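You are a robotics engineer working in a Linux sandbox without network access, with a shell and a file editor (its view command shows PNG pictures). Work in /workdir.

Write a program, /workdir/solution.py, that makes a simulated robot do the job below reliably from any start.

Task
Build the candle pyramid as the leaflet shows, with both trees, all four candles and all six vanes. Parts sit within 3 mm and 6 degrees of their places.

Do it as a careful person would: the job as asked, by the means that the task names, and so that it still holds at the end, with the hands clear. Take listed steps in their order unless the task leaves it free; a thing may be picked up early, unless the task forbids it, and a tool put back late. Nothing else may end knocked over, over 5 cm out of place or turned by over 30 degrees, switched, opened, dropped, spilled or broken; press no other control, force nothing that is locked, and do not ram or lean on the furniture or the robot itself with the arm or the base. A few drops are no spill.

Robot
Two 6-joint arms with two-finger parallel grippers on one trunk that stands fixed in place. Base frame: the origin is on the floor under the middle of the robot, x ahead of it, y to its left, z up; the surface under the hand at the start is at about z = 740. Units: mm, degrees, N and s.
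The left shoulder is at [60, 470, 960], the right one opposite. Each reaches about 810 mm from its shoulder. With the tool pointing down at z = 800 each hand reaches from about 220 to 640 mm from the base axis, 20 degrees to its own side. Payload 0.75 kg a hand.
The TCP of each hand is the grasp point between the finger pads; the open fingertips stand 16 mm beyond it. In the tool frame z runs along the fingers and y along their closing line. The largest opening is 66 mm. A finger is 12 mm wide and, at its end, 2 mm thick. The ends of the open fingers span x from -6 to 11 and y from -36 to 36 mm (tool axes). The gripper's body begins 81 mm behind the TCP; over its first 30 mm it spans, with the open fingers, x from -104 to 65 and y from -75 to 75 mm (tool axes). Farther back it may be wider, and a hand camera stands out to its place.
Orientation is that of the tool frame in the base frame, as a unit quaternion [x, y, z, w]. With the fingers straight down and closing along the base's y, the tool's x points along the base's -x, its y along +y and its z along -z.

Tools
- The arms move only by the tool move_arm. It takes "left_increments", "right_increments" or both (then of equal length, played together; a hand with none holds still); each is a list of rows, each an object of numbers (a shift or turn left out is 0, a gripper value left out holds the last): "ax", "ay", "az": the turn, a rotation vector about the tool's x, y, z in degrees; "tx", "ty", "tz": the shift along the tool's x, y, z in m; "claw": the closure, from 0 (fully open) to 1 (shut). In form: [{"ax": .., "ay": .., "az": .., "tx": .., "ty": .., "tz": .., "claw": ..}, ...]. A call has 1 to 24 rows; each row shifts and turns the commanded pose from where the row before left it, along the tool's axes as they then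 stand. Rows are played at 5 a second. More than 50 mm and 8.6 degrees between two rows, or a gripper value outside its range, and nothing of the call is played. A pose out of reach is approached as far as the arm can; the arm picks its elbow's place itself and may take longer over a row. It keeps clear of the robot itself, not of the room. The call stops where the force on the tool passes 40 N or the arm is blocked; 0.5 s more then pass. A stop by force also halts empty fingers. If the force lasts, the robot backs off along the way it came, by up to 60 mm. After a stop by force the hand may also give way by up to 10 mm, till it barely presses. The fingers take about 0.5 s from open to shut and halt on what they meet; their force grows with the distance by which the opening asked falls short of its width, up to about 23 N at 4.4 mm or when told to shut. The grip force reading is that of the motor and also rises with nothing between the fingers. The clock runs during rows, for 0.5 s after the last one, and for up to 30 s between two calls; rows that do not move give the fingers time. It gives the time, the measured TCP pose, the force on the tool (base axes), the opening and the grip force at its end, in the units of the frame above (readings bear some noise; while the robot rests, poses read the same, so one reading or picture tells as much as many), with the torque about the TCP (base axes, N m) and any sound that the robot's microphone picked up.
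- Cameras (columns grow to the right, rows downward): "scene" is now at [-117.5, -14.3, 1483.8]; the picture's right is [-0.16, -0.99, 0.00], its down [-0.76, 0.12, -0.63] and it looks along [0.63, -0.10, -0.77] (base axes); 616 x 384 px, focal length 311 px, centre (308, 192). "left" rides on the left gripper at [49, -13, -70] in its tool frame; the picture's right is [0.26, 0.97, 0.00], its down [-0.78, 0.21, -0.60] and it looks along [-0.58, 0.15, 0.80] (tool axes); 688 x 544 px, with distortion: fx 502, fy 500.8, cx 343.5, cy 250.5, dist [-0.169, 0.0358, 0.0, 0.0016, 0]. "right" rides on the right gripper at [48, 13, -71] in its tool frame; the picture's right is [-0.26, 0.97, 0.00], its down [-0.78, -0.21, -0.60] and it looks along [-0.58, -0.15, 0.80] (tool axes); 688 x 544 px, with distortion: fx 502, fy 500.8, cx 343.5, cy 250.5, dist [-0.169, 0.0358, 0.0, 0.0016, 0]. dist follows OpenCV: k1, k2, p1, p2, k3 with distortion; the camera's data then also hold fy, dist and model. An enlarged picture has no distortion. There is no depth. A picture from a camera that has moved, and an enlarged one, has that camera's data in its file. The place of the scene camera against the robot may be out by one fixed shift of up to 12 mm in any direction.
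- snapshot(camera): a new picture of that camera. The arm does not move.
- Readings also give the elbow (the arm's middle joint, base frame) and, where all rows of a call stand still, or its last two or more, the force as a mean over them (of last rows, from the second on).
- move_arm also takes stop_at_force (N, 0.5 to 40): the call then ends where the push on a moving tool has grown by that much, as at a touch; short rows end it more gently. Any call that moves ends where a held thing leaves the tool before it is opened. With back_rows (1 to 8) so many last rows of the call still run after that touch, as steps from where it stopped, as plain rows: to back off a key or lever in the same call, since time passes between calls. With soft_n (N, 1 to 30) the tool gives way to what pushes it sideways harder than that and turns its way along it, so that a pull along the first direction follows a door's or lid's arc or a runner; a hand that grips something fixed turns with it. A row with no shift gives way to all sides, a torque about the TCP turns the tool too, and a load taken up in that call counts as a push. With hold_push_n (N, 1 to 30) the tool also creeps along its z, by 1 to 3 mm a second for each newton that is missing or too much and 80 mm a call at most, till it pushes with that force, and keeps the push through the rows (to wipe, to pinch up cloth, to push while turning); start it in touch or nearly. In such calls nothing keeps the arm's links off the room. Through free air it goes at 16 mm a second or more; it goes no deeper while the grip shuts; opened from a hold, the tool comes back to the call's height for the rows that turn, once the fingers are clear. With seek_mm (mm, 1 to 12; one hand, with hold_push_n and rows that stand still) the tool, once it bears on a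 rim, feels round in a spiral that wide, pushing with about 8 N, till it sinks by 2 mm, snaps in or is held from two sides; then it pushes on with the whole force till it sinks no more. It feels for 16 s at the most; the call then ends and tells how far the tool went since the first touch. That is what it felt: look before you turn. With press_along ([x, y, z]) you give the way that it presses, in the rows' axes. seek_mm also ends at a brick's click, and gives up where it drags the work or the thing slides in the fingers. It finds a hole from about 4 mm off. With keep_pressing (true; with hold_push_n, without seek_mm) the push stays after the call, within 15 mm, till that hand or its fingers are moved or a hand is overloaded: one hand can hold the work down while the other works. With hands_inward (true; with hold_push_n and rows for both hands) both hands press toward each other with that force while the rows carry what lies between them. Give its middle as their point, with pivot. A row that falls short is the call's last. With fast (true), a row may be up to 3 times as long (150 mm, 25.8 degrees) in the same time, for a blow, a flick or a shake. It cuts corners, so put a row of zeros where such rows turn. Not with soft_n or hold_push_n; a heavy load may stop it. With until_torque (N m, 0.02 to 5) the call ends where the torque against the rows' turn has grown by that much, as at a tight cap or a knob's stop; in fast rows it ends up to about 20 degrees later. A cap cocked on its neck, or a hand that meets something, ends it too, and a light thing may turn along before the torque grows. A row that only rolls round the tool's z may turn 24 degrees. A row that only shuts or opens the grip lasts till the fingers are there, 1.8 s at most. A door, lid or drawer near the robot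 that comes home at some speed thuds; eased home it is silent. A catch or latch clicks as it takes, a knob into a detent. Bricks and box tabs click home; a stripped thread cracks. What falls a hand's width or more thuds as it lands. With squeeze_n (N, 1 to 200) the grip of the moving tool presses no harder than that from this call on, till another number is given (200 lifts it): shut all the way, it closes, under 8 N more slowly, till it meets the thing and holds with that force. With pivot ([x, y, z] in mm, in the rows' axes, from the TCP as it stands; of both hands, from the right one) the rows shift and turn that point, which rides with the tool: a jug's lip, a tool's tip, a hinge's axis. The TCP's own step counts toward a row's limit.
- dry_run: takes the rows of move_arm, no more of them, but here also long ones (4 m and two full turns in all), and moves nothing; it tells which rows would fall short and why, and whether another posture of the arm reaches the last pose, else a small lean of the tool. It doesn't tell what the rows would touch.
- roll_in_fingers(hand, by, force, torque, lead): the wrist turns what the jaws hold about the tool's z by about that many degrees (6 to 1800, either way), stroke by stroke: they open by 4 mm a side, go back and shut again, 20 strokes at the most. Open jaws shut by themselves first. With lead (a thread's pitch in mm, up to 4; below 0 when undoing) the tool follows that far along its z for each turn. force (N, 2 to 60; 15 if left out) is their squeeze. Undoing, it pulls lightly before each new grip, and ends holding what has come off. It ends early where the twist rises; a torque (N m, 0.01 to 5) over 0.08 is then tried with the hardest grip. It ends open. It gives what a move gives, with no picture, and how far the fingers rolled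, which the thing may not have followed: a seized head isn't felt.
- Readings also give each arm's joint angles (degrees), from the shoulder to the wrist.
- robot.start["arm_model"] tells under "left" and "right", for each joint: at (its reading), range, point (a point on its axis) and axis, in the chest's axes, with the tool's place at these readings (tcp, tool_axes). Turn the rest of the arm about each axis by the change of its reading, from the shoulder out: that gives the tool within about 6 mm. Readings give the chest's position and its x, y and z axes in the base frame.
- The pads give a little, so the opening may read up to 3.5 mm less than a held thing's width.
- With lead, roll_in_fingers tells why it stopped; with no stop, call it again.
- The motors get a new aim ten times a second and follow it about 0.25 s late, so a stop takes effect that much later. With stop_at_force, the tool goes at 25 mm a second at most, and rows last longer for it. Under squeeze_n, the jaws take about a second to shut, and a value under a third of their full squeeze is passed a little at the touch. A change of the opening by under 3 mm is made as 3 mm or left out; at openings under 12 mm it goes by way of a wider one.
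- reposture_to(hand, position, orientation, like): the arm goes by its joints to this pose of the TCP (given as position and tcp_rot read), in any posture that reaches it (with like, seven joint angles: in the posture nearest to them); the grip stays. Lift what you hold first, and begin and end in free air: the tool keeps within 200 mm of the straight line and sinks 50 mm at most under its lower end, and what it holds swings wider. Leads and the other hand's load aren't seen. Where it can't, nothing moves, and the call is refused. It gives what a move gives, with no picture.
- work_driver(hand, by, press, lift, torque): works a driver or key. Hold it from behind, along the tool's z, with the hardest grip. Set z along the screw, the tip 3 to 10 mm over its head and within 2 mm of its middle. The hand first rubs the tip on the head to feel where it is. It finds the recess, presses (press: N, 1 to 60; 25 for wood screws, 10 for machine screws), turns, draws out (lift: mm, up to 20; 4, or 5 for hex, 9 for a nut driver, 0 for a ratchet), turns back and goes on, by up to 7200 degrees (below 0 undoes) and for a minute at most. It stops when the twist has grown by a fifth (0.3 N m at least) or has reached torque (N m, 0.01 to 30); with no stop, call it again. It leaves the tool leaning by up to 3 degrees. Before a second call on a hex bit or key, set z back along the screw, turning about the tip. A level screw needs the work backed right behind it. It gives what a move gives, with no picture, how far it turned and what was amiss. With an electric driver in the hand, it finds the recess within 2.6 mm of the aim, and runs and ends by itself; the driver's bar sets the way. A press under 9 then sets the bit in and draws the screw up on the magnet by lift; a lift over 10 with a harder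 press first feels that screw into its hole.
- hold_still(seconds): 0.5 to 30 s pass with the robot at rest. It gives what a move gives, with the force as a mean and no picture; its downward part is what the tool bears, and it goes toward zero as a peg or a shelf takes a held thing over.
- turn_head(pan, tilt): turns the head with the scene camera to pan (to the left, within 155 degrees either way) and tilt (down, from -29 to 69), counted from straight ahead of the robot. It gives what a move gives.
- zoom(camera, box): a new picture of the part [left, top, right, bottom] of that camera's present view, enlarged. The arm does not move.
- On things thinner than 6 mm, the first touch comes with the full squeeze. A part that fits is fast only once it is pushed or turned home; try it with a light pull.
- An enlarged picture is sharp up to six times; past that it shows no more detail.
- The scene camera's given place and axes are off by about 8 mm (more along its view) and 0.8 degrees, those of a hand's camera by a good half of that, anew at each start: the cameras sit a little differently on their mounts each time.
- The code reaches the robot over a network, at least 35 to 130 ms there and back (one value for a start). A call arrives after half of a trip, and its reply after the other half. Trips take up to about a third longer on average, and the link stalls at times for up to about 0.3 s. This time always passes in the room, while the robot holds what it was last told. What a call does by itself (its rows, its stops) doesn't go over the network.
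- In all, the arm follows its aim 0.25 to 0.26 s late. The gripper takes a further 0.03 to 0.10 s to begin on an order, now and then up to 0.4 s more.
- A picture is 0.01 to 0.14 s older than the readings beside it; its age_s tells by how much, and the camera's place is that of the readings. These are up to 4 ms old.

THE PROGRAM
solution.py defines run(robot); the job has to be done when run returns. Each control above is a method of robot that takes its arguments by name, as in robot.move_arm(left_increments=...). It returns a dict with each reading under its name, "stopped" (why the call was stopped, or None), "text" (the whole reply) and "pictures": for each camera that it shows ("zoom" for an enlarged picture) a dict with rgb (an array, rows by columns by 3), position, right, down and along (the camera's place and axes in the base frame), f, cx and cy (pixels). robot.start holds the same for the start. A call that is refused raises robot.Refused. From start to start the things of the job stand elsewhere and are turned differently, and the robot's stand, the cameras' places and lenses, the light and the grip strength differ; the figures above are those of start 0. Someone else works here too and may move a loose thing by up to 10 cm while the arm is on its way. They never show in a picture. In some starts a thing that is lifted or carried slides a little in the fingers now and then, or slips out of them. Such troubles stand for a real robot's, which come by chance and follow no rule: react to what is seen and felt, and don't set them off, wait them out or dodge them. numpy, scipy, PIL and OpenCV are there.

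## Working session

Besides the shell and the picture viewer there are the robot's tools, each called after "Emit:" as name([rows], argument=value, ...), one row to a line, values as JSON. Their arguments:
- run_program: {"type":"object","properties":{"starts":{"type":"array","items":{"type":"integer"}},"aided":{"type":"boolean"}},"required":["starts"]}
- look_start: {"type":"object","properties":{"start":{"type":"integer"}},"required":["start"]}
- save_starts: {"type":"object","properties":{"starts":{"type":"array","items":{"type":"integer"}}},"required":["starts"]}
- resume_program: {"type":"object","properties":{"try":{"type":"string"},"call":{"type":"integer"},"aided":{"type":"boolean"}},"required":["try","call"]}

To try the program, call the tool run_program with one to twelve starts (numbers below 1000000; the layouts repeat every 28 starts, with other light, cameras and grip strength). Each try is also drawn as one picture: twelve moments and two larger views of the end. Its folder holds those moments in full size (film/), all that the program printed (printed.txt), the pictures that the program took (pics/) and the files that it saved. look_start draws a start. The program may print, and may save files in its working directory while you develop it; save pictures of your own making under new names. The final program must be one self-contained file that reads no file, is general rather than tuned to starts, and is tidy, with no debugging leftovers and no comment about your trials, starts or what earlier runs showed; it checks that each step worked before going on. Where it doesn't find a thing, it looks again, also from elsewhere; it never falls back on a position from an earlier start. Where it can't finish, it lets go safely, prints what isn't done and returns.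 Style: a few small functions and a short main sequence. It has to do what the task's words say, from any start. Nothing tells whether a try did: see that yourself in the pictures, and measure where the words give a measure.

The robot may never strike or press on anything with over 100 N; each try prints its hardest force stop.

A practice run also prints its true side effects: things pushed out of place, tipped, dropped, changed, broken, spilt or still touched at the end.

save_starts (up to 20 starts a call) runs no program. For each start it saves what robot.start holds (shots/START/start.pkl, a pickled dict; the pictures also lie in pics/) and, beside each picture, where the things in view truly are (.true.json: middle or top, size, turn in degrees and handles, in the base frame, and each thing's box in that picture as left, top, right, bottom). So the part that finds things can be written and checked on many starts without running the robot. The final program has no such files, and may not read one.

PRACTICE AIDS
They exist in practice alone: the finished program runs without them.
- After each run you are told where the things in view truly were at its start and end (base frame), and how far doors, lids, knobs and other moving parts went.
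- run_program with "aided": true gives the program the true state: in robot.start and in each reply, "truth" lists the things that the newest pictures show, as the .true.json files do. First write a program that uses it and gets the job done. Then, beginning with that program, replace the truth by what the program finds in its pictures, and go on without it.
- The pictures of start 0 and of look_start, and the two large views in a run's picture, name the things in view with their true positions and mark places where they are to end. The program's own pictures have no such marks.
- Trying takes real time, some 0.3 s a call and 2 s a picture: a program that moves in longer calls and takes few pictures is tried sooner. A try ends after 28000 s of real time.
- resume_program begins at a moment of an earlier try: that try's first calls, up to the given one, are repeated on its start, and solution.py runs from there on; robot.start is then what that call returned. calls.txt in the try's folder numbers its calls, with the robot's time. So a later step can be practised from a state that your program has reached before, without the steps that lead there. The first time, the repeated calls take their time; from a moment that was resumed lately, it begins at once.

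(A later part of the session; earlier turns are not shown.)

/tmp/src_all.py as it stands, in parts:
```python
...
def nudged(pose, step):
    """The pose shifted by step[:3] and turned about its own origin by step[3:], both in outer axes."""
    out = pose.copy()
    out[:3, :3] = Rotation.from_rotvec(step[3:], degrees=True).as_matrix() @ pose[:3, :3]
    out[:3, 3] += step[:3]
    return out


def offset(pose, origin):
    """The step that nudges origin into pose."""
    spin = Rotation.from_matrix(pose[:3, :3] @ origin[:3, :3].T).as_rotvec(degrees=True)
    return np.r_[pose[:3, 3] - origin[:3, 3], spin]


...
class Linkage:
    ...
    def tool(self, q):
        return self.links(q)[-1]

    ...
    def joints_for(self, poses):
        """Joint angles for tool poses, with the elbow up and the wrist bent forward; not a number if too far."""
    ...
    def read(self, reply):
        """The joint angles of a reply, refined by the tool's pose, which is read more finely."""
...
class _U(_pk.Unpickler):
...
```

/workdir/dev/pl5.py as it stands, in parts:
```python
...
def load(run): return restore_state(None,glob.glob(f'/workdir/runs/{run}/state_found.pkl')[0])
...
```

```bash
cd /workdir; head -150 runs/029_start0/printed.txt | cut -c1-190; cat dev/of.py dev/sub.py dev/ovs.py
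```

```text
beam try 1 call 464 cpu 3
   identify beam share 0.99 merit 1702/649 at [ 670.  -482.1  759.1] tilt 35
  pick beam cost 9.2 right at [-86.   0.  12.] lean 54 width 25.6 open 40 skew 15
   standoff share 0.00 moved [-0.  0.  0.  0.  0. -0.]
Setback: the beam is no longer where it was
beam try 2 call 472 cpu 9
   gone beam -3847 0.04 at [ 670. -482.  759.]
   found beam area 5382 at [ 740. -472.  746.] tilt 10
   identify beam share 0.92 merit 2052/1571 at [ 737.6 -469.9  748.2] tilt 1
  pick beam cost 8.0 right at [-87.   0.  15.] lean 38 width 25.6 open 54 skew 29
   standoff share 0.97 moved [ 0.  -0.  -0.   0.  -0.1  0. ]
      feed aim 5.8 miss [ 2.5  3.1 -5.4  0.   0.1  0.1] F [-17.5   4.    4.4]
      feed aim 3.3 miss [ 1.5  1.8 -3.5 -0.   0.1  0. ] F [-17.6   4.1   6.4]
      feed aim 0.8 miss [ 1.   0.7 -0.7 -0.  -0.   0.1] F [-18.    4.3   5.6]
      feed aim -0.0 miss [ 0.5  0.8  0.6  0.  -0.  -0. ] F [-17.7   3.3   5.4]
   grasp miss [-1.1  0.1 -0.6  0.1 -0.  -0.1] opening 25.6 width 25.6
   in hand share 0.97 moved [ 0.3  0.2 -0.5 -0.3  1.1  1.6] opening 25.6
  pass cost 4.1 direct 5.7 (array([27.,  0.,  7.]), array([360., 160., 870.]))
   in hand share 0.85 moved [-1.2 -0.6  2.   0.7 -0.3  0.2] opening 25.6
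   meeting share 0.92 drift [-0.2 -1.  -0.9 -0.  -0.  -0. ]
      feed aim 6.1 miss [ 0.3 -6.  -3.8 -0.1 -0.  -0. ] F [2.  0.5 4. ]
      feed aim 3.6 miss [ 0.7 -4.3 -1.9 -0.3 -0.   0.1] F [-6.6  2.7  2. ]
      feed aim 1.1 miss [ 0.1 -2.  -0.2 -0.3  0.1  0.1] F [-7.1  2.2  3.7]
      feed aim -0.0 miss [ 0.  -0.7 -0.4 -0.1  0.1 -0. ] F [-2.   2.3  3.2]
   grasp miss [-0.2 -0.5 -0.2  0.   0.1  0. ] opening 25.0 width 25.6
   in hand share 0.97 moved [-1.9 -0.1  2.3 -0.7  0.1 -0.7] opening 25.0
  place cost 0.7 left open 42
   in hand share 0.92 moved [-0.2  0.1  0.5 -0.2 -0.1  0. ] opening 25.0
   aim all 0.94 share 0.95 carrier 0.84 in hand [ 0.1 -0.  -0.1 -0.1 -0.1 -0.1] seat [-0.2  0.1  0.   0.1 -0.   0.1] drift [-0.1 -0.2 -0.6 -0.1 -0.  -0. ]
      feed aim 17.1 miss [ 2.1 -1.8 -8.9 -0.7 -0.8 -0.1] F [-15.5  12.8   3.5]
      feed aim 14.6 miss [  1.3  -0.4 -13.1  -0.1   0.    0.2] F [-3.5  3.3 -1.6]
      feed aim 12.1 miss [ -0.   -0.4 -11.6  -0.1   0.3   0.1] F [-5.4  4.7  4.2]
      feed aim 8.1 miss [ 0.1 -0.4 -5.7 -0.3  0.   0. ] F [-15.6  13.1   3.6]
      feed aim 4.1 miss [ 1.1 -0.8  0.1 -0.4 -0.5  0.1] F [-2.8  2.2  2.7]
      feed aim 0.1 miss [ 1.4 -0.4  0.8 -0.2 -0.5  0.1] F [-13.5  12.    6.7]
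      feed aim -1.5 miss [ 0.1  0.3  0.4  0.4 -0.2 -0.1] F [ 8.1 -6.3  4. ]
   attempt 0 short -0.4
   after release share 0.96 off seat [-0.6 -0.  -0.2 -0.1  0.6 -0.1]
STATE beam1 call 540
shaft try 1 call 550 cpu 24
  pick shaft cost 0.4 right at [ -0.  -2. 102.] lean 15 width 12.0 open 28 skew 0
   standoff share 0.98 moved [-1.4 -0.   0.8 -0.2  0.   0. ]
      feed aim 6.0 miss [ 1.4 -0.4 -7.1  0.2 -0.2 -0. ] F [0.6 0.6 4.6]
      feed aim 3.5 miss [ 1.3 -0.2 -3.6  0.1 -0.3 -0. ] F [-1.4  0.3  3.7]
      feed aim 1.0 miss [ 1.  -0.4 -1.1  0.1 -0.4 -0. ] F [-2.3  1.1  4. ]
      feed aim -0.0 miss [ 0.6 -0.2 -0.4  0.1 -0.3 -0. ] F [-0.8  1.5  4.4]
   grasp miss [ 0.7 -0.4  0.   0.1 -0.4  0. ] opening 10.6 width 12.0
   in hand share 0.87 moved [ 0.5  0.3 -0.3  0.3 -1.3 -0.1] opening 10.6
  place cost 0.2 right open 28
   in hand share 0.83 moved [-0.8 -0.1  0.5 -0.   0.4  0. ] opening 10.6
   aim all 0.94 share 0.82 carrier 0.99 in hand [-0.3 -0.1  0.3 -0.2  0.5  0.1] seat [-0.6 -0.9 -0.  -0.1 -0.  -0.1] drift [ 0.1  0.4  0.1  0.  -0.   0. ]
      feed aim 84.8 miss [  0.1  -0.8 -88.   -0.2   0.   -0. ] F [ 4.9  2.8 -2.8]
      feed aim 83.5 miss [  0.5  -0.5 -86.9  -0.2   0.    0. ] F [20.7 14.8  3.5]
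      feed aim 82.4 miss [  1.5  -0.3 -87.2  -0.3   0.1   0.1] F [19.7 14.3  3. ]
      feed aim 82.7 miss [  1.5  -0.2 -87.4  -0.2   0.1   0. ] F [ 7.5  4.9 -1.3]
      feed aim 82.9 miss [  1.5  -0.2 -87.7  -0.2   0.2   0. ] F [ 8.1  4.6 -2.4]
      feed aim 83.2 miss [  0.9  -0.9 -86.8  -0.3   0.2   0.1] F [1.9 0.3 4.4]
      feed aim 82.3 miss [  0.5  -0.  -86.2   0.1   0.5  -0. ] F [18.2 13.7  1.6]
      feed aim 81.7 miss [  2.7  -1.9 -86.1  -0.4   0.2   0. ] F [19.1 16.2  3.4]
      feed aim 81.7 miss [  1.    0.6 -86.2  -0.1   0.4   0.1] F [12.2  9.6 -0.4]
      feed aim 81.7 miss [  1.6   0.2 -84.6  -0.1   0.3  -0.2] F [-0.3  0.4  3.5]
      feed aim 80.1 miss [  2.7  -0.2 -80.8   0.   -0.1  -0.2] F [-8.4 -5.7 -1.1]
      feed aim 76.3 miss [  1.6   0.1 -80.2   0.    0.   -0.1] F [4.4 2.9 2. ]
      feed aim 75.7 miss [  1.3  -0.1 -76.2   0.2  -0.1  -0. ] F [-8.6 -6.   0.2]
      feed aim 71.7 miss [  0.3  -2.1 -75.8  -0.3   0.   -0. ] F [20.7 14.7  2.9]
      feed aim 71.3 miss [ -0.6   0.3 -75.7  -0.3   0.1  -0. ] F [20.  14.5  3.1]
      feed aim 71.1 miss [  1.5  -0.5 -76.   -0.3   0.2  -0.1] F [19.4 14.3  2.9]
      feed aim 71.5 miss [  1.6  -0.4 -76.2  -0.3   0.2  -0.1] F [18.9 12.8  1.5]
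   attempt 0 short 76.2
   in hand share 0.66 moved [-0.1 -0.2 -0.4 -0.3 -0.   0.1] opening 10.6
   aim all 0.91 share 0.80 carrier 0.96 in hand [-0.1 -0.1 -1.1 -0.1  0.   0. ] seat [ 0.6  0.4 -0.3 -0.1  0.1  0.2] drift [-0.3  0.7  0.1  0.  -0.   0. ]
      feed aim 85.4 miss [  0.4  -1.3 -88.1  -0.2   0.1   0.2] F [-3.9 -2.7 -2.2]
      feed aim 83.6 miss [  0.6  -1.1 -86.6  -0.2   0.2   0.3] F [19.9 14.9  3.5]
      feed aim 82.1 miss [  1.   -0.8 -85.4  -0.2   0.2   0.3] F [20.  15.3  4.2]
      feed aim 80.9 miss [  1.   -0.6 -84.3  -0.2   0.2   0.2] F [20.8 14.4  2.3]
      feed aim 79.8 miss [  1.7  -0.3 -82.8  -0.2   0.2   0.3] F [20.4 14.4  2.8]
      feed aim 78.3 miss [  1.1  -0.1 -81.4  -0.2   0.3   0.1] F [2.1 1.4 5.1]
      feed aim 76.9 miss [  0.8  -0.3 -79.9  -0.2   0.3   0.1] F [2.6 1.5 4.7]
      feed aim 75.4 miss [  1.1  -1.2 -79.7  -0.4   0.3  -0. ] F [21.1 15.5  3.3]
      feed aim 75.3 miss [  1.4   0.4 -79.   -0.1   0.3  -0.1] F [-0.5  0.5 -0.7]
      feed aim 74.5 miss [  1.7   0.6 -75.9   0.    0.   -0.1] F [-3.  -3.2  2. ]
      feed aim 71.4 miss [ -0.4  -0.9 -74.6  -0.2   0.4   0.1] F [2.9 1.2 4.8]
      feed aim 70.1 miss [  0.7  -0.9 -74.4  -0.2   0.2   0. ] F [17.6 12.2  2.3]
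      feed aim 69.9 miss [  1.6  -0.1 -72.8  -0.3   0.3   0.2] F [20.  14.2  2.6]
      feed aim 68.4 miss [  1.   -0.3 -71.6  -0.2   0.4  -0.2] F [2.4 1.9 5.6]
      feed aim 67.1 miss [  2.1  -0.4 -67.9  -0.1  -0.    0.1] F [-7.2 -4.1 -0.3]
      feed aim 63.4 miss [  1.9  -0.6 -65.2   0.   -0.1   0. ] F [-1.9 -1.3  2.3]
      feed aim 60.7 miss [ -0.3  -0.2 -64.9  -0.1   0.2   0. ] F [14.  10.1  1.3]
      feed aim 60.4 miss [  1.1  -0.6 -63.6  -0.1   0.1  -0. ] F [19.8 14.2  2.6]
      feed aim 59.1 miss [  0.3  -0.4 -62.6  -0.2   0.2   0.1] F [19.4 14.8  1.6]
      feed aim 58.1 miss [  0.3  -0.5 -61.5  -0.2   0.3   0.2] F [19.3 13.1  2.8]
      feed aim 57.0 miss [  1.   -0.2 -60.2  -0.2   0.2   0.2] F [19.4 13.9  1.7]
      feed aim 55.7 miss [  1.7   0.4 -57.3  -0.1   0.2   0. ] F [4.4 2.4 4.6]
      feed aim 52.9 miss [  2.1   0.4 -53.3   0.1  -0.   -0. ] F [-3.9 -3.1  2.5]
      feed aim 48.9 miss [  0.2  -0.4 -50.6   0.    0.1   0.1] F [1.2 1.  3.4]
      feed aim 46.1 miss [ -0.8  -1.2 -49.4  -0.1   0.3   0.2] F [2.9 0.5 4.1]
      feed aim 44.9 miss [  0.4  -1.  -47.3  -0.2   0.1   0.2] F [13.5 10.3 -1.4]
      feed aim 42.8 miss [  0.9   0.1 -45.8  -0.2   0.2   0.2] F [18.4 14.3  0.6]
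      feed aim 41.3 miss [  0.7   0.2 -44.9  -0.2   0.3  -0. ] F [2.9 1.9 3.9]
      feed aim 40.4 miss [  1.1   0.  -42.8  -0.1   0.2  -0. ] F [-2.5 -2.6  2.3]
      feed aim 38.3 miss [  1.2  -0.  -39.8  -0.   -0.    0. ] F [-2.7 -3.1  3.2]
      feed aim 35.3 miss [ -0.7  -1.  -37.9  -0.2   0.3   0.1] F [3.2 2.5 5.4]
      feed aim 33.4 miss [  0.4  -0.5 -37.4  -0.3   0.2   0.2] F [18.9 13.8  1.2]
      feed aim 32.9 miss [  1.6   0.3 -34.4  -0.1   0.2  -0.2] F [3.5 2.8 3.9]
      feed aim 29.9 miss [  2.    0.6 -31.2   0.   -0.1   0.1] F [-2.4 -1.6  2.3]
      feed aim 26.7 miss [  1.8   0.6 -27.1   0.1  -0.3   0.1] F [-7.3 -6.   1.3]
      feed aim 22.7 miss [  0.2  -0.4 -26.   -0.   -0.    0.2] F [1.7 2.6 4.6]
      feed aim 21.5 miss [ -0.1  -0.2 -24.    0.   -0.    0. ] F [1.7 1.4 3.4]
      feed aim 19.5 miss [ -0.2  -0.8 -22.2  -0.1   0.1   0.1] F [15.8 10.8 -1.1]
      feed aim 17.7 miss [ -0.7  -1.  -22.1  -0.2   0.2   0.2] F [15.8 12.7 -0.6]
      feed aim 17.6 miss [  0.6   0.1 -20.6  -0.1   0.1   0.1] F [18.3 13.  -0.8]
      feed aim 16.1 miss [  0.3   0.1 -19.8  -0.1   0.2   0.2] F [17.9 12.3 -0.3]
      feed aim 15.3 miss [  0.5   0.2 -17.8  -0.1   0.2   0.3] F [5.6 3.8 0. ]
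      feed aim 13.3 miss [  0.5   0.3 -14.6  -0.1   0.2  -0.1] F [-6.1 -2.7  1.7]
   attempt 1 short 14.6
   in hand share 0.75 moved [-0.2  0.  -0.2  0.   0.  -0. ] opening 10.6
   aim all 0.91 share 0.76 carrier 0.96 in hand [-0.1  0.  -0.3  0.   0.  -0. ] seat [-0.1 -0.   0.1  0.  -0.  -0. ] drift [-0.3  0.7 -0.   0.  -0.   0. ]
      feed aim 84.3 miss [ -0.2  -1.6 -86.6  -0.3   0.3   0.1] F [3.9 2.5 1. ]
      feed aim 82.1 miss [  1.2  -0.2 -84.   -0.2   0.3   0.3] F [19.8 14.5  2.9]
      feed aim 79.6 miss [  0.6  -0.5 -80.9  -0.2   0.4  -0.1] F [-0.1  0.2  4.2]
      feed aim 76.4 miss [  1.8  -0.9 -75.9  -0.1  -0.1  -0.1] F [-6.6 -4.9  0. ]
      feed aim 72.4 miss [ -0.1  -1.8 -74.6  -0.3   0.2   0. ] F [19.5 14.5  3.4]
      feed aim 70.1 miss [  0.8  -1.7 -72.4  -0.3   0.2   0.1] F [18.5 15.1  3. ]
      feed aim 67.9 miss [  1.2   0.3 -70.   -0.2   0.2   0.1] F [19.4 14.6  2. ]
      feed aim 65.5 miss [  0.7   0.5 -66.9  -0.2   0.3  -0.2] F [3.3 2.5 5.6]
      feed aim 62.4 miss [  0.3   0.  -63.5  -0.3   0.3   0.2] F [-0.1 -1.2  3.4]
      feed aim 59.0 miss [  3.5   1.8 -56.5   0.4  -0.6  -0. ] F [-10.   -7.3  -1.1]
      feed aim 55.0 miss [  0.3   0.1 -55.2  -0.    0.   -0.1] F [ 9.1  6.8 -3.5]
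      feed aim 51.0 miss [  0.   -0.6 -53.2  -0.1   0.1  -0.1] F [3.3 1.5 5.1]
      feed aim 48.7 miss [ -0.4  -0.5 -50.1  -0.1   0.2   0.1] F [17.1 13.6  0.1]
      feed aim 45.6 miss [  0.1  -0.2 -47.   -0.1   0.2  -0.2] F [3.5 3.4 4.9]
      feed aim 42.5 miss [ -1.   -0.8 -45.1  -0.1   0.3   0. ] F [3.2 1.5 5.1]
      feed aim 40.5 miss [  1.1  -0.  -42.1  -0.1   0.    0.1] F [13.1 10.3 -1.7]
      feed aim 37.6 miss [  0.4  -0.6 -39.9  -0.2   0.1   0.2] F [3.  2.  4.3]
      feed aim 35.4 miss [  0.2  -0.7 -37.9  -0.2   0.1   0.3] F [2.  1.5 3.8]
      feed aim 33.4 miss [  0.4  -0.1 -33.9  -0.1   0.2  -0.2] F [15.2 11.2 -1.1]
      feed aim 29.4 miss [ -0.7  -0.5 -31.3  -0.1   0.3  -0. ] F [2.2 2.1 4.9]
      feed aim 26.8 miss [  0.1  -0.8 -30.3  -0.2   0.2  -0. ] F [ 8.   5.8 -1.8]
      feed aim 25.8 miss [  0.9  -0.1 -27.9  -0.2   0.2   0.1] F [19.1 13.9  0.6]
      feed aim 23.4 miss [  0.5  -0.3 -25.5  -0.3   0.3   0.2] F [2.7 1.6 4.6]
      feed aim 21.1 miss [  0.1   0.8 -22.8  -0.2   0.3   0.1] F [2.7 1.8 5.1]
      feed aim 18.3 miss [  1.2   1.7 -17.4   0.1  -0.2   0.1] F [-14.2 -10.6  -1.4]
      feed aim 14.3 miss [  0.5   0.9 -13.6   0.2  -0.1  -0.1] F [-8.6 -6.5  0.3]
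      feed aim 10.3 miss [ -0.6   0.2 -11.8   0.1  -0.   -0.1] F [-0.3 -0.4  3.4]
      feed aim 7.2 miss [ -1.1  -0.2 -10.6  -0.    0.1  -0.1] F [6.4 4.4 2.4]
      feed aim 6.1 miss [-0.7 -0.2 -8.2 -0.1  0.2  0. ] F [18.8 12.3 -1.2]
      feed aim 3.7 miss [-0.7 -0.4 -6.8 -0.1  0.3  0.1] F [17.3 11.6 -0.5]
      feed aim 2.3 miss [-0.2 -0.3 -4.7 -0.1  0.4  0.1] F [14.8 10.7 -2.5]
      feed aim 0.2 miss [ 0.2 -0.5 -3.4 -0.2  0.4 -0. ] F [9.5 7.  2.4]
      feed aim -1.1 miss [ 0.8  1.   0.2 -0.2  0.1 -0.1] F [-4.  -3.1  1.9]
"offline: current source + saved situations"
import glob,sys,os,time,pickle,json
from PIL import Image
exec(compile(''.join(open(f).read() for f in sorted(glob.glob('/workdir/src/*.py')))+open('/workdir/dev/rec.py').read(),'/tmp/src_all.py','exec'),globals())
open('/tmp/src_all.py','w').write(''.join(open(f).read() for f in sorted(glob.glob('/workdir/src/*.py')))+open('/workdir/dev/rec.py').read())
_show=show
def show(*a,**k): pass
def sit(pat):
    return _U(open(sorted(glob.glob('/workdir/runs/'+pat+'*.pkl'))[0],'rb')).load()
def truth(s): return [t for t in (lambda j: j if isinstance(j,list) else j['things'])(json.load(open(f'/workdir/shots/{s%28}/pics/000_scene.true.json')))]
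def draw(pic,outlines,scale=1,crop=None,gain=1.3):
    im=np.clip(pic.rgb*gain,0,255).astype(np.uint8)
    if scale!=1: im=cv2.resize(im,None,fx=scale,fy=scale,interpolation=cv2.INTER_CUBIC)
    allp=[]
    for o in outlines:
        if o.picture is not pic: continue
        px=o.pixels(); allp.append(px); lim=np.hypot(1.1,0.3*pic.scale(o.body.centre))
        for p,mm,ww,h in zip(px,o.misses(),o.weight,o.hidden):
            c=(0,255,0) if ww>0 and abs(mm)<lim else (255,255,0) if h else (255,0,255) if ww==0 else (0,160,255)
            q=np.rint((p+0.5)*scale-0.5).astype(int)
            if 0<=q[0]<im.shape[1]-1 and 0<=q[1]<im.shape[0]-1: im[q[1]:q[1]+2,q[0]:q[0]+2]=c
    if crop and allp:
        P=np.vstack(allp)*scale; a=np.maximum(P.min(0)-crop,0).astype(int); b=(P.max(0)+crop).astype(int); im=im[a[1]:b[1],a[0]:b[0]]
    return im
def sheet(ims,out='/workdir/pics/a.png',width=1900,maxh=1200):
    x=y=h=0; pos=[]
    for im in ims:
        if x+im.shape[1]>width and x: x=0;y+=h;h=0
        pos.append((x,y)); x+=im.shape[1]+2; h=max(h,im.shape[0]+2)
    W=max(p[0]+i.shape[1] for p,i in zip(pos,ims)); M=Image.new('RGB',(W,y+h))
    for p,i in zip(pos,ims): M.paste(Image.fromarray(i),p)
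    if M.height>maxh: M=M.resize((int(M.width*maxh/M.height),maxh),Image.LANCZOS)
    M.save(out)
def sub(f,a,b):
    f='/workdir/src/'+f if not f.startswith('/') else f
    s=open(f).read(); assert s.count(a)==1,(f,a,s.count(a)); open(f,'w').write(s.replace(a,b))
def cut(f,a,b,new):
    "replace from the start of a up to (not including) b; b None = to the end"
    f='/workdir/src/'+f; s=open(f).read(); i=s.index(a); j=len(s) if b is None else s.index(b,i+1); open(f,'w').write(s[:i]+new+s[j:])
"ovs.py RUNGLOB PATTERN... : sheet of overlay jpgs"
import sys,glob,numpy as np
from PIL import Image,ImageDraw
fs=[f for p in sys.argv[2:] for f in sorted(glob.glob(f'/workdir/runs/{sys.argv[1]}*/ov/{p}*.jpg'))]
ims=[Image.open(f) for f in fs]; k=1 if len(ims)<3 else .75
ims=[i.resize((int(i.width*k),int(i.height*k)),Image.LANCZOS) for i in ims]
x=y=0; pos=[]
for i in ims:
    if x and x+i.width>2100: x=0;y+=i.height+2
    pos.append((x,y)); x+=i.width+4
M=Image.new('RGB',(max(p[0]+i.width for p,i in zip(pos,ims)),y+ims[0].height))
for p,i,f in zip(pos,ims,fs): ImageDraw.Draw(i).text((3,3),f.split('/')[-1],fill=(255,255,0)); M.paste(i,p)
M.save('/workdir/pics/a.png'); print(len(fs),M.size)
```

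```bash
cd /workdir; grep -v "^      feed" runs/029_start0/printed.txt | sed -n '36,100p' | cut -c1-170; ls runs/029_start0/ov | tr '\n' ' '
```

```text
   attempt 1 short 14.6
   in hand share 0.75 moved [-0.2  0.  -0.2  0.   0.  -0. ] opening 10.6
   aim all 0.91 share 0.76 carrier 0.96 in hand [-0.1  0.  -0.3  0.   0.  -0. ] seat [-0.1 -0.   0.1  0.  -0.  -0. ] drift [-0.3  0.7 -0.   0.  -0.   0. ]
   attempt 2 short -0.2
   after release share 0.97 off seat [ 0.3  0.  -4.  -0.1  0.3  0. ]
Setback: the shaft does not seem to sit in its place
shaft try 2 call 695 cpu 38
   identify shaft share 0.96 merit 234/-14 at [ 496.6 -119.   846.7] tilt 0
  pick shaft cost 0.9 right at [  0.   0. 114.] lean 75 width 8.0 open 24 skew 0
   standoff share 0.94 moved [-0.   0.1  0.3  0.1  0.  -0. ]
   grasp miss [-1.  -0.4 -0.8 -0.2 -0.3 -0.2] opening 4.1 width 8.0
   in hand share 0.57 moved [-0.2 -0.  -0.2 -0.  -0.9 -0. ] opening 4.1
  place cost 0.0 right open 22
Setback: there is no free way for the right arm
shaft try 3 call 725 cpu 45
Setback: the right arm was stopped: stopped in row 5 (right hand): the held thing left the tool; the commanded pose is now the measured one
shaft try 4 call 727 cpu 45
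   fixture base [48, 507, 517, 516] moved [-41.6   0.4  -0.1  -0.    0.   16.9]
   found shaft area 1127 at [281. -52. 769.] tilt 118
   identify shaft share 0.00 merit 15/-18 at [191.5  98.9 745.3] tilt 100
shaft try 5 call 753 cpu 52
   found shaft area 1079 at [280. -55. 769.] tilt 115
   identify shaft share 0.04 merit -86/-107 at [197.9  81.6 772.2] tilt 114
shaft try 6 call 770 cpu 56
   found shaft area 1047 at [281. -52. 769.] tilt 118
   identify shaft share 0.00 merit 93/-47 at [183.7 111.4 746. ] tilt 107
shaft try 7 call 787 cpu 61
   found shaft area 1002 at [280. -50. 769.] tilt 115
   identify shaft share 0.18 merit -19/-90 at [190.3  88.6 774.1] tilt 113
shaft try 8 call 804 cpu 66
   found shaft area 1104 at [280. -52. 769.] tilt 115
   identify shaft share 0.17 merit -19/-66 at [188.4  80.4 772.7] tilt 123
shaft try 9 call 821 cpu 71
   found shaft area 841 at [280. -55. 769.] tilt 118
   identify shaft share 0.02 merit -68/-120 at [202.3  88.1 768.2] tilt 125
shaft try 10 call 838 cpu 77
   found shaft area 1034 at [281. -51. 769.] tilt 118
   identify shaft share 0.06 merit -78/-117 at [196.2  78.6 771. ] tilt 119
shaft try 11 call 855 cpu 83
   found shaft area 912 at [280. -50. 769.] tilt 115
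   identify shaft share 0.03 merit -59/-59 at [201.9 103.5 772.7] tilt 125
shaft try 12 call 872 cpu 89
   found shaft area 991 at [280. -56. 769.] tilt 118
   identify shaft share 0.02 merit -70/-106 at [199.3  86.6 768.5] tilt 125
shaft try 13 call 889 cpu 95
STATE last call 889
Traceback (most recent call last):
  File "solution.py", line 2258, in run
    try: fn(r)
         ~~^^^
  File "solution.py", line 2301, in run
    if free_seats(w,name): take_stock(w); complete(w,name)
                                          ~~~~~~~~^^^^^^^^
  File "solution.py", line 2174, in complete
    raise Trouble(f"a {name} could not be set in")
sol.Trouble: a shaft could not be set in
calls 438 cpu 94
0464_stock.jpg 0464_stock.pkl 0468_locate_beam.jpg 0468_locate_beam.pkl 0472_standoff_beam.jpg 0472_standoff_beam.pkl 0483_stock.jpg 0483_stock.pkl 0487_locate_beam.jpg 0487_locate_beam.pkl 0491_standoff_beam.jpg 0491_standoff_beam.pkl 0502_grip_beam.jpg 0502_grip_beam.pkl 0510_grip_beam.jpg 0510_grip_beam.pkl 0510_meeting_beam.jpg 0510_meeting_beam.pkl 0522_grip_beam.jpg 0522_grip_beam.pkl 0527_aim_beam.jpg 0527_aim_beam.pkl 0527_grip_beam.jpg 0527_grip_beam.pkl 0540_seated_beam.jpg 0540_seated_beam.pkl 0550_stock.jpg 0550_stock.pkl 0554_standoff_shaft.jpg 0554_standoff_shaft.pkl 0568_grip_shaft.jpg 0568_grip_shaft.pkl 0571_aim_shaft.jpg 0571_aim_shaft.pkl 0571_grip_shaft.jpg 0571_grip_shaft.pkl 0600_aim_shaft.jpg 0600_aim_shaft.pkl 0600_grip_shaft.jpg 0600_grip_shaft.pkl 0651_aim_shaft.jpg 0651_aim_shaft.pkl 0651_grip_shaft.jpg 0651_grip_shaft.pkl 0695_seated_shaft.jpg 0695_seated_shaft.pkl 0706_stock.jpg 0706_stock.pkl 0710_locate_shaft.jpg 0710_locate_shaft.pkl 0714_standoff_shaft.jpg 0714_standoff_shaft.pkl 0725_grip_shaft.jpg 0725_grip_shaft.pkl 0737_stock.jpg 0737_stock.pkl 0746_stock.jpg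 0746_stock.pkl 0753_locate_shaft.jpg 0753_locate_shaft.pkl 0763_stock.jpg 0763_stock.pkl 0770_locate_shaft.jpg 0770_locate_shaft.pkl 0780_stock.jpg 0780_stock.pkl 0787_locate_shaft.jpg 0787_locate_shaft.pkl 0797_stock.jpg 0797_stock.pkl 0804_locate_shaft.jpg 0804_locate_shaft.pkl 0814_stock.jpg 0814_stock.pkl 0821_locate_shaft.jpg 0821_locate_shaft.pkl 0831_stock.jpg 0831_stock.pkl 0838_locate_shaft.jpg 0838_locate_shaft.pkl 0848_stock.jpg 0848_stock.pkl 0855_locate_shaft.jpg 0855_locate_shaft.pkl 0865_stock.jpg 0865_stock.pkl 0872_locate_shaft.jpg 0872_locate_shaft.pkl 0882_stock.jpg 0882_stock.pkl 0889_locate_shaft.jpg 0889_locate_shaft.pkl 
```

```bash
cd /workdir/dev; python ovs.py 029 0746_stock 0753_locate
```

```text
2 (1453, 962)
```

View /workdir/pics/a.png

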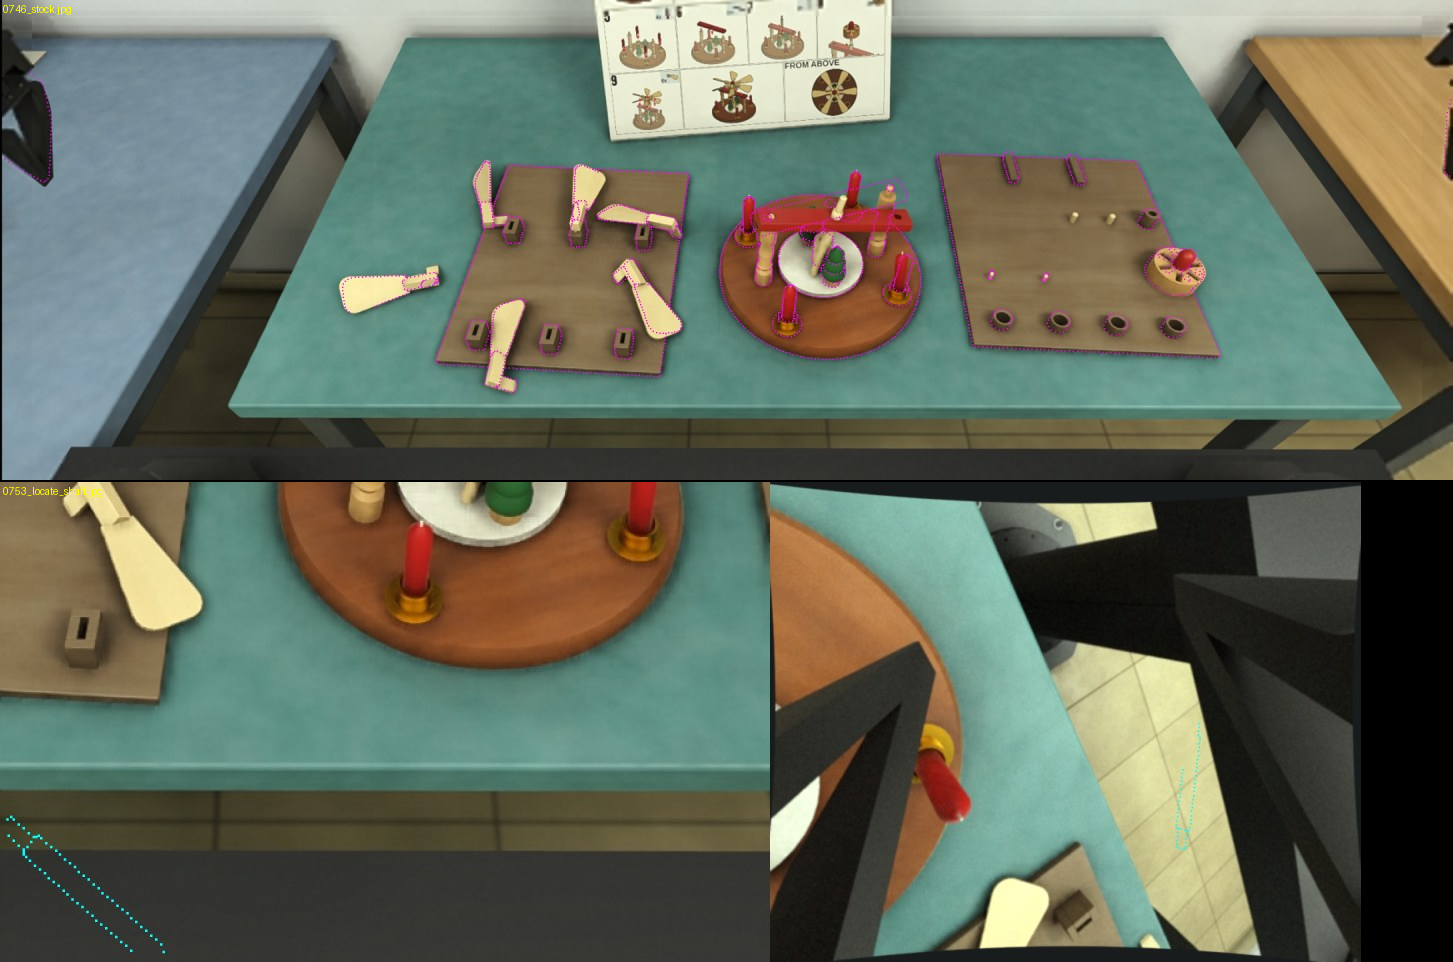

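```bash
cd /workdir/dev; cat > lag1.py <<'E'
from of import *
c0,w=_U(open('/workdir/runs/029_start0/state_beam1.pkl','rb')).load() if 0 else (None,None)
E
cat > lag1.py <<'E'
import of
from of import *
c0,w=of._U(open('/workdir/runs/029_start0/state_beam1.pkl','rb')).load()
log=pickle.load(open('/workdir/runs/029_start0/log.pkl','rb'))
base=452
arm=w.arms[1]; P=arm.nominal.tool(arm.command); last=arm.command
for i,r in enumerate(log):
    n=i+base
    if n<=c0 or r['call']!='move_arm' or 'right_increments' not in r['args']: continue
    for row in r['args']['right_increments']:
        P=P@nudged(np.eye(4),np.array([row.get(k,0)*(1000 if k[0]=='t' else 1) for k in('tx','ty','tz','ax','ay','az')]))
    qc=arm.nominal.joints_for(P); q=arm.nominal.read(r); T=arm.nominal.tool(q)
    if 568<n<615: print(n,len(r['args']['right_increments']),'z %.1f'%T[2,3],'dP',offset(P,T)[:3].round(1),'lag',(qc-q).round(2),'dq',(q-last).round(2),np.array(r['right_contact_force']).round())
    last=q
print(q)
E
python lag1.py
```

```text
569 24 z 989.5 dP [-0.3 -0.3 -3. ] lag [-0.13 -0.47  1.47  0.39 -1.25 -0.02] dq [ 46.17  16.45 -48.22   8.92  38.1  -46.41] [-14.  -9.  -2.]
572 4 z 977.8 dP [-2.8 -0.9 10.4] lag [-0.06 -2.34  2.31  0.5  -1.67 -0.15] dq [-0.31 -0.73  3.6   0.36 -3.37 -0.82] [20. 15.  4.]
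573 3 z 977.4 dP [-3.5  0.6 10.8] lag [ 0.21 -2.08  1.73  0.18 -1.24  0.18] dq [ 0.02 -0.29  0.61 -0.01 -0.48  0.02] [21. 14.  4.]
574 3 z 977.5 dP [-3.3  0.3 10.9] lag [ 0.19 -2.12  1.79  0.13 -1.29  0.05] dq [ 0.05 -0.02  0.01  0.01 -0.03 -0.01] [11.  8. -1.]
575 3 z 977.9 dP [-3.4  0.5 10.6] lag [ 0.22 -2.13  1.85  0.09 -1.35  0.21] dq [ 0.   -0.03 -0.    0.01 -0.01 -0.  ] [11.  9. -0.]
576 3 z 978.0 dP [-3.2  0.5 11.2] lag [ 0.23 -2.15  1.78  0.07 -1.35  0.18] dq [ 0.03 -0.01 -0.02 -0.01  0.1   0.08] [ 5.  3. -3.]
577 3 z 976.9 dP [-3.8  0.4 10.9] lag [ 0.25 -2.3   2.1   0.08 -1.52 -0.06] dq [-0.   -0.11  0.41  0.   -0.28  0.02] [21. 15.  4.]
578 3 z 977.3 dP [-3.4  0.6  9.4] lag [ 0.24 -2.09  2.01  0.09 -1.55 -0.1 ] dq [ 0.04 -0.38  0.61 -0.01 -0.31  0.  ] [20. 14.  3.]
579 3 z 977.4 dP [-3.2  0.6  9.6] lag [ 0.21 -2.05  1.91  0.14 -1.48 -0.1 ] dq [ 0.02 -0.02 -0.   -0.06  0.01  0.01] [ 8.  5. -1.]
580 3 z 977.8 dP [-3.4  1.2  9.5] lag [ 0.22 -1.98  1.81  0.28 -1.43 -0.09] dq [-0.   -0.05  0.02 -0.   -0.    0.  ] [ 8.  5. -2.]
581 3 z 976.9 dP [-3.3  1.1 -6.5] lag [ 0.23 -0.26  1.68  0.21 -1.14 -0.05] dq [-0.01  0.1   0.    0.06 -0.2  -0.02] [2. 0. 4.]
582 3 z 976.3 dP [-3.8  0.  10.3] lag [ 0.04 -2.17  2.01  0.59 -1.32 -0.2 ] dq [ 0.17 -0.02  0.09 -0.51 -0.08  0.08] [18. 14.  2.]
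583 3 z 976.2 dP [-2.6 -1.   9.9] lag [-0.03 -2.09  1.92  0.34 -1.33 -0.34] dq [ 0.01 -0.19  0.4   0.54 -0.21  0.01] [19. 16.  3.]
584 3 z 976.3 dP [-1.6 -1.9  9.6] lag [-0.19 -1.98  1.79  0.37 -1.26 -0.43] dq [-0.16 -0.07  0.07 -0.29 -0.01 -0.08] [12. 10. -0.]
585 3 z 974.6 dP [-3.1  1.4 -5.7] lag [ 0.11 -0.2   1.47  0.58 -1.05 -0.03] dq [ 0.06  0.05  0.23  0.05 -0.19 -0.3 ] [-0.  0.  4.]
586 3 z 970.9 dP [-2.2  0.8 -3.7] lag [ 0.1  -0.47  1.57  0.32 -1.28  0.27] dq [ 0.03  0.39  0.01  0.13  0.   -0.  ] [-8. -6. -1.]
587 3 z 970.3 dP [-0.7 -0.7  1.8] lag [-0.15 -1.14  1.77  0.44 -1.57 -0.13] dq [-0.04  0.03  0.06 -0.1  -0.21  0.11] [4. 3. 2.]
588 3 z 966.3 dP [-1.8  0.2 -3.4] lag [-0.02 -0.59  1.74  0.46 -1.44 -0.12] dq [ 0.01  0.45 -0.04 -0.02 -0.17 -0.01] [-9. -6.  0.]
589 3 z 965.9 dP [-2.6 -0.6 10.4] lag [ 0.02 -2.19  2.02  0.3  -1.48 -0.25] dq [-0.06 -0.08  0.28  0.33 -0.62 -0.18] [21. 15.  3.]
590 3 z 965.7 dP [-2.7 -1.4 10. ] lag [ 0.04 -2.28  2.24  0.07 -1.57 -0.12] dq [-0.23 -0.26  0.48 -0.03 -0.23 -0.28] [20. 14.  3.]
591 3 z 966.0 dP [-3.6  0.3  9.4] lag [ 0.24 -2.13  2.07  0.06 -1.5   0.2 ] dq [ 0.2  -0.37  0.59 -0.   -0.29  0.09] [19. 14.  3.]
592 3 z 966.2 dP [-3.3  0.3  9.6] lag [ 0.22 -2.06  1.9   0.06 -1.39  0.03] dq [-0.   -0.07  0.09 -0.   -0.03 -0.  ] [19. 13.  2.]
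593 6 z 989.2 dP [-0.9  0.3  3.9] lag [-0.02 -1.11  1.34  0.32 -1.24 -0.01] dq [-0.02 -0.02 -4.31 -0.19  3.81  0.78] [-11.  -8.  -6.]
601 5 z 976.2 dP [-2.8 -0.1 -6.4] lag [ 0.05 -0.3   1.74  0.35 -1.08  0.03] dq [ 0.01  0.95  0.77 -0.14 -1.34 -0.57] [3. 2. 4.]
602 3 z 976.2 dP [-2.7  1.1 10.8] lag [ 0.16 -2.08  1.79  0.32 -1.55  0.33] dq [ 0.01 -0.02 -0.01  0.05  0.41  0.05] [ 4.  4. -2.]
603 3 z 976.6 dP [-2.9  1.2 10.2] lag [ 0.18 -2.06  1.86  0.32 -1.58  0.36] dq [-0.01 -0.02 -0.02  0.    0.01  0.  ] [ 0. -0. -4.]
604 3 z 977.1 dP [-3.2  1.1  9.5] lag [ 0.19 -2.03  1.94  0.31 -1.56  0.39] dq [-0.01 -0.03 -0.03  0.01 -0.05 -0.  ] [ 2.  1. -4.]
605 3 z 976.8 dP [-2.9  1.   2.2] lag [ 0.14 -1.12  1.64  0.36 -1.2   0.02] dq [ 0.06 -0.01  0.08 -0.05 -0.13  0.45] [-4. -3. -2.]
606 3 z 975.3 dP [-2.7 -0.6 10.5] lag [-0.01 -2.05  1.76  0.38 -1.19 -0.4 ] dq [ 0.01 -0.22  0.67 -0.   -0.54 -0.02] [20. 15.  4.]
607 3 z 974.1 dP [-2.8 -0.8 10.2] lag [-0.02 -2.1   1.9   0.39 -1.27 -0.48] dq [ 0.01 -0.13  0.46  0.   -0.33 -0.02] [20. 15.  4.]
608 3 z 973.1 dP [-2.1 -1.8 10. ] lag [-0.15 -2.07  1.87  0.38 -1.23 -0.4 ] dq [-0.02 -0.11  0.4   0.02 -0.32 -0.15] [21. 14.  2.]
609 3 z 971.5 dP [-2.5 -0.6 10.5] lag [-0.03 -1.96  1.6   0.39 -1.08 -0.43] dq [ 0.02 -0.15  0.55  0.   -0.38 -0.01] [20. 14.  3.]
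610 3 z 970.1 dP [-1.4 -1.1 -7. ] lag [-0.13 -0.16  1.61  0.38 -1.12 -0.18] dq [-0.05  0.09  0.1   0.02 -0.16 -0.31] [2. 1. 5.]
611 3 z 968.6 dP [-3.4  1.  -6.8] lag [ 0.17 -0.2   1.65  0.38 -1.11 -0.19] dq [ 0.    0.09  0.14  0.   -0.24 -0.01] [3. 2. 5.]
612 3 z 968.4 dP [-3.5  0.4  9.2] lag [ 0.19 -1.89  1.7   0.2  -1.13 -0.02] dq [ 0.   -0.13  0.3   0.19 -0.3  -0.21] [21. 16.  3.]
613 3 z 967.7 dP [-2.1 -0.4  1. ] lag [ 0.   -1.08  1.78  0.31 -1.32  0.09] dq [ 0.   -0.01  0.11 -0.23  0.11 -0.02] [-0.  0. -1.]
614 3 z 964.6 dP [-3.1  1.7 -5.2] lag [ 0.2  -0.36  1.67  0.42 -1.35  0.14] dq [-0.01  0.32  0.01  0.02 -0.02 -0.01] [-3. -3.  2.]
[ 44.83  41.76  66.33  14.91 102.84 -42.46]
```

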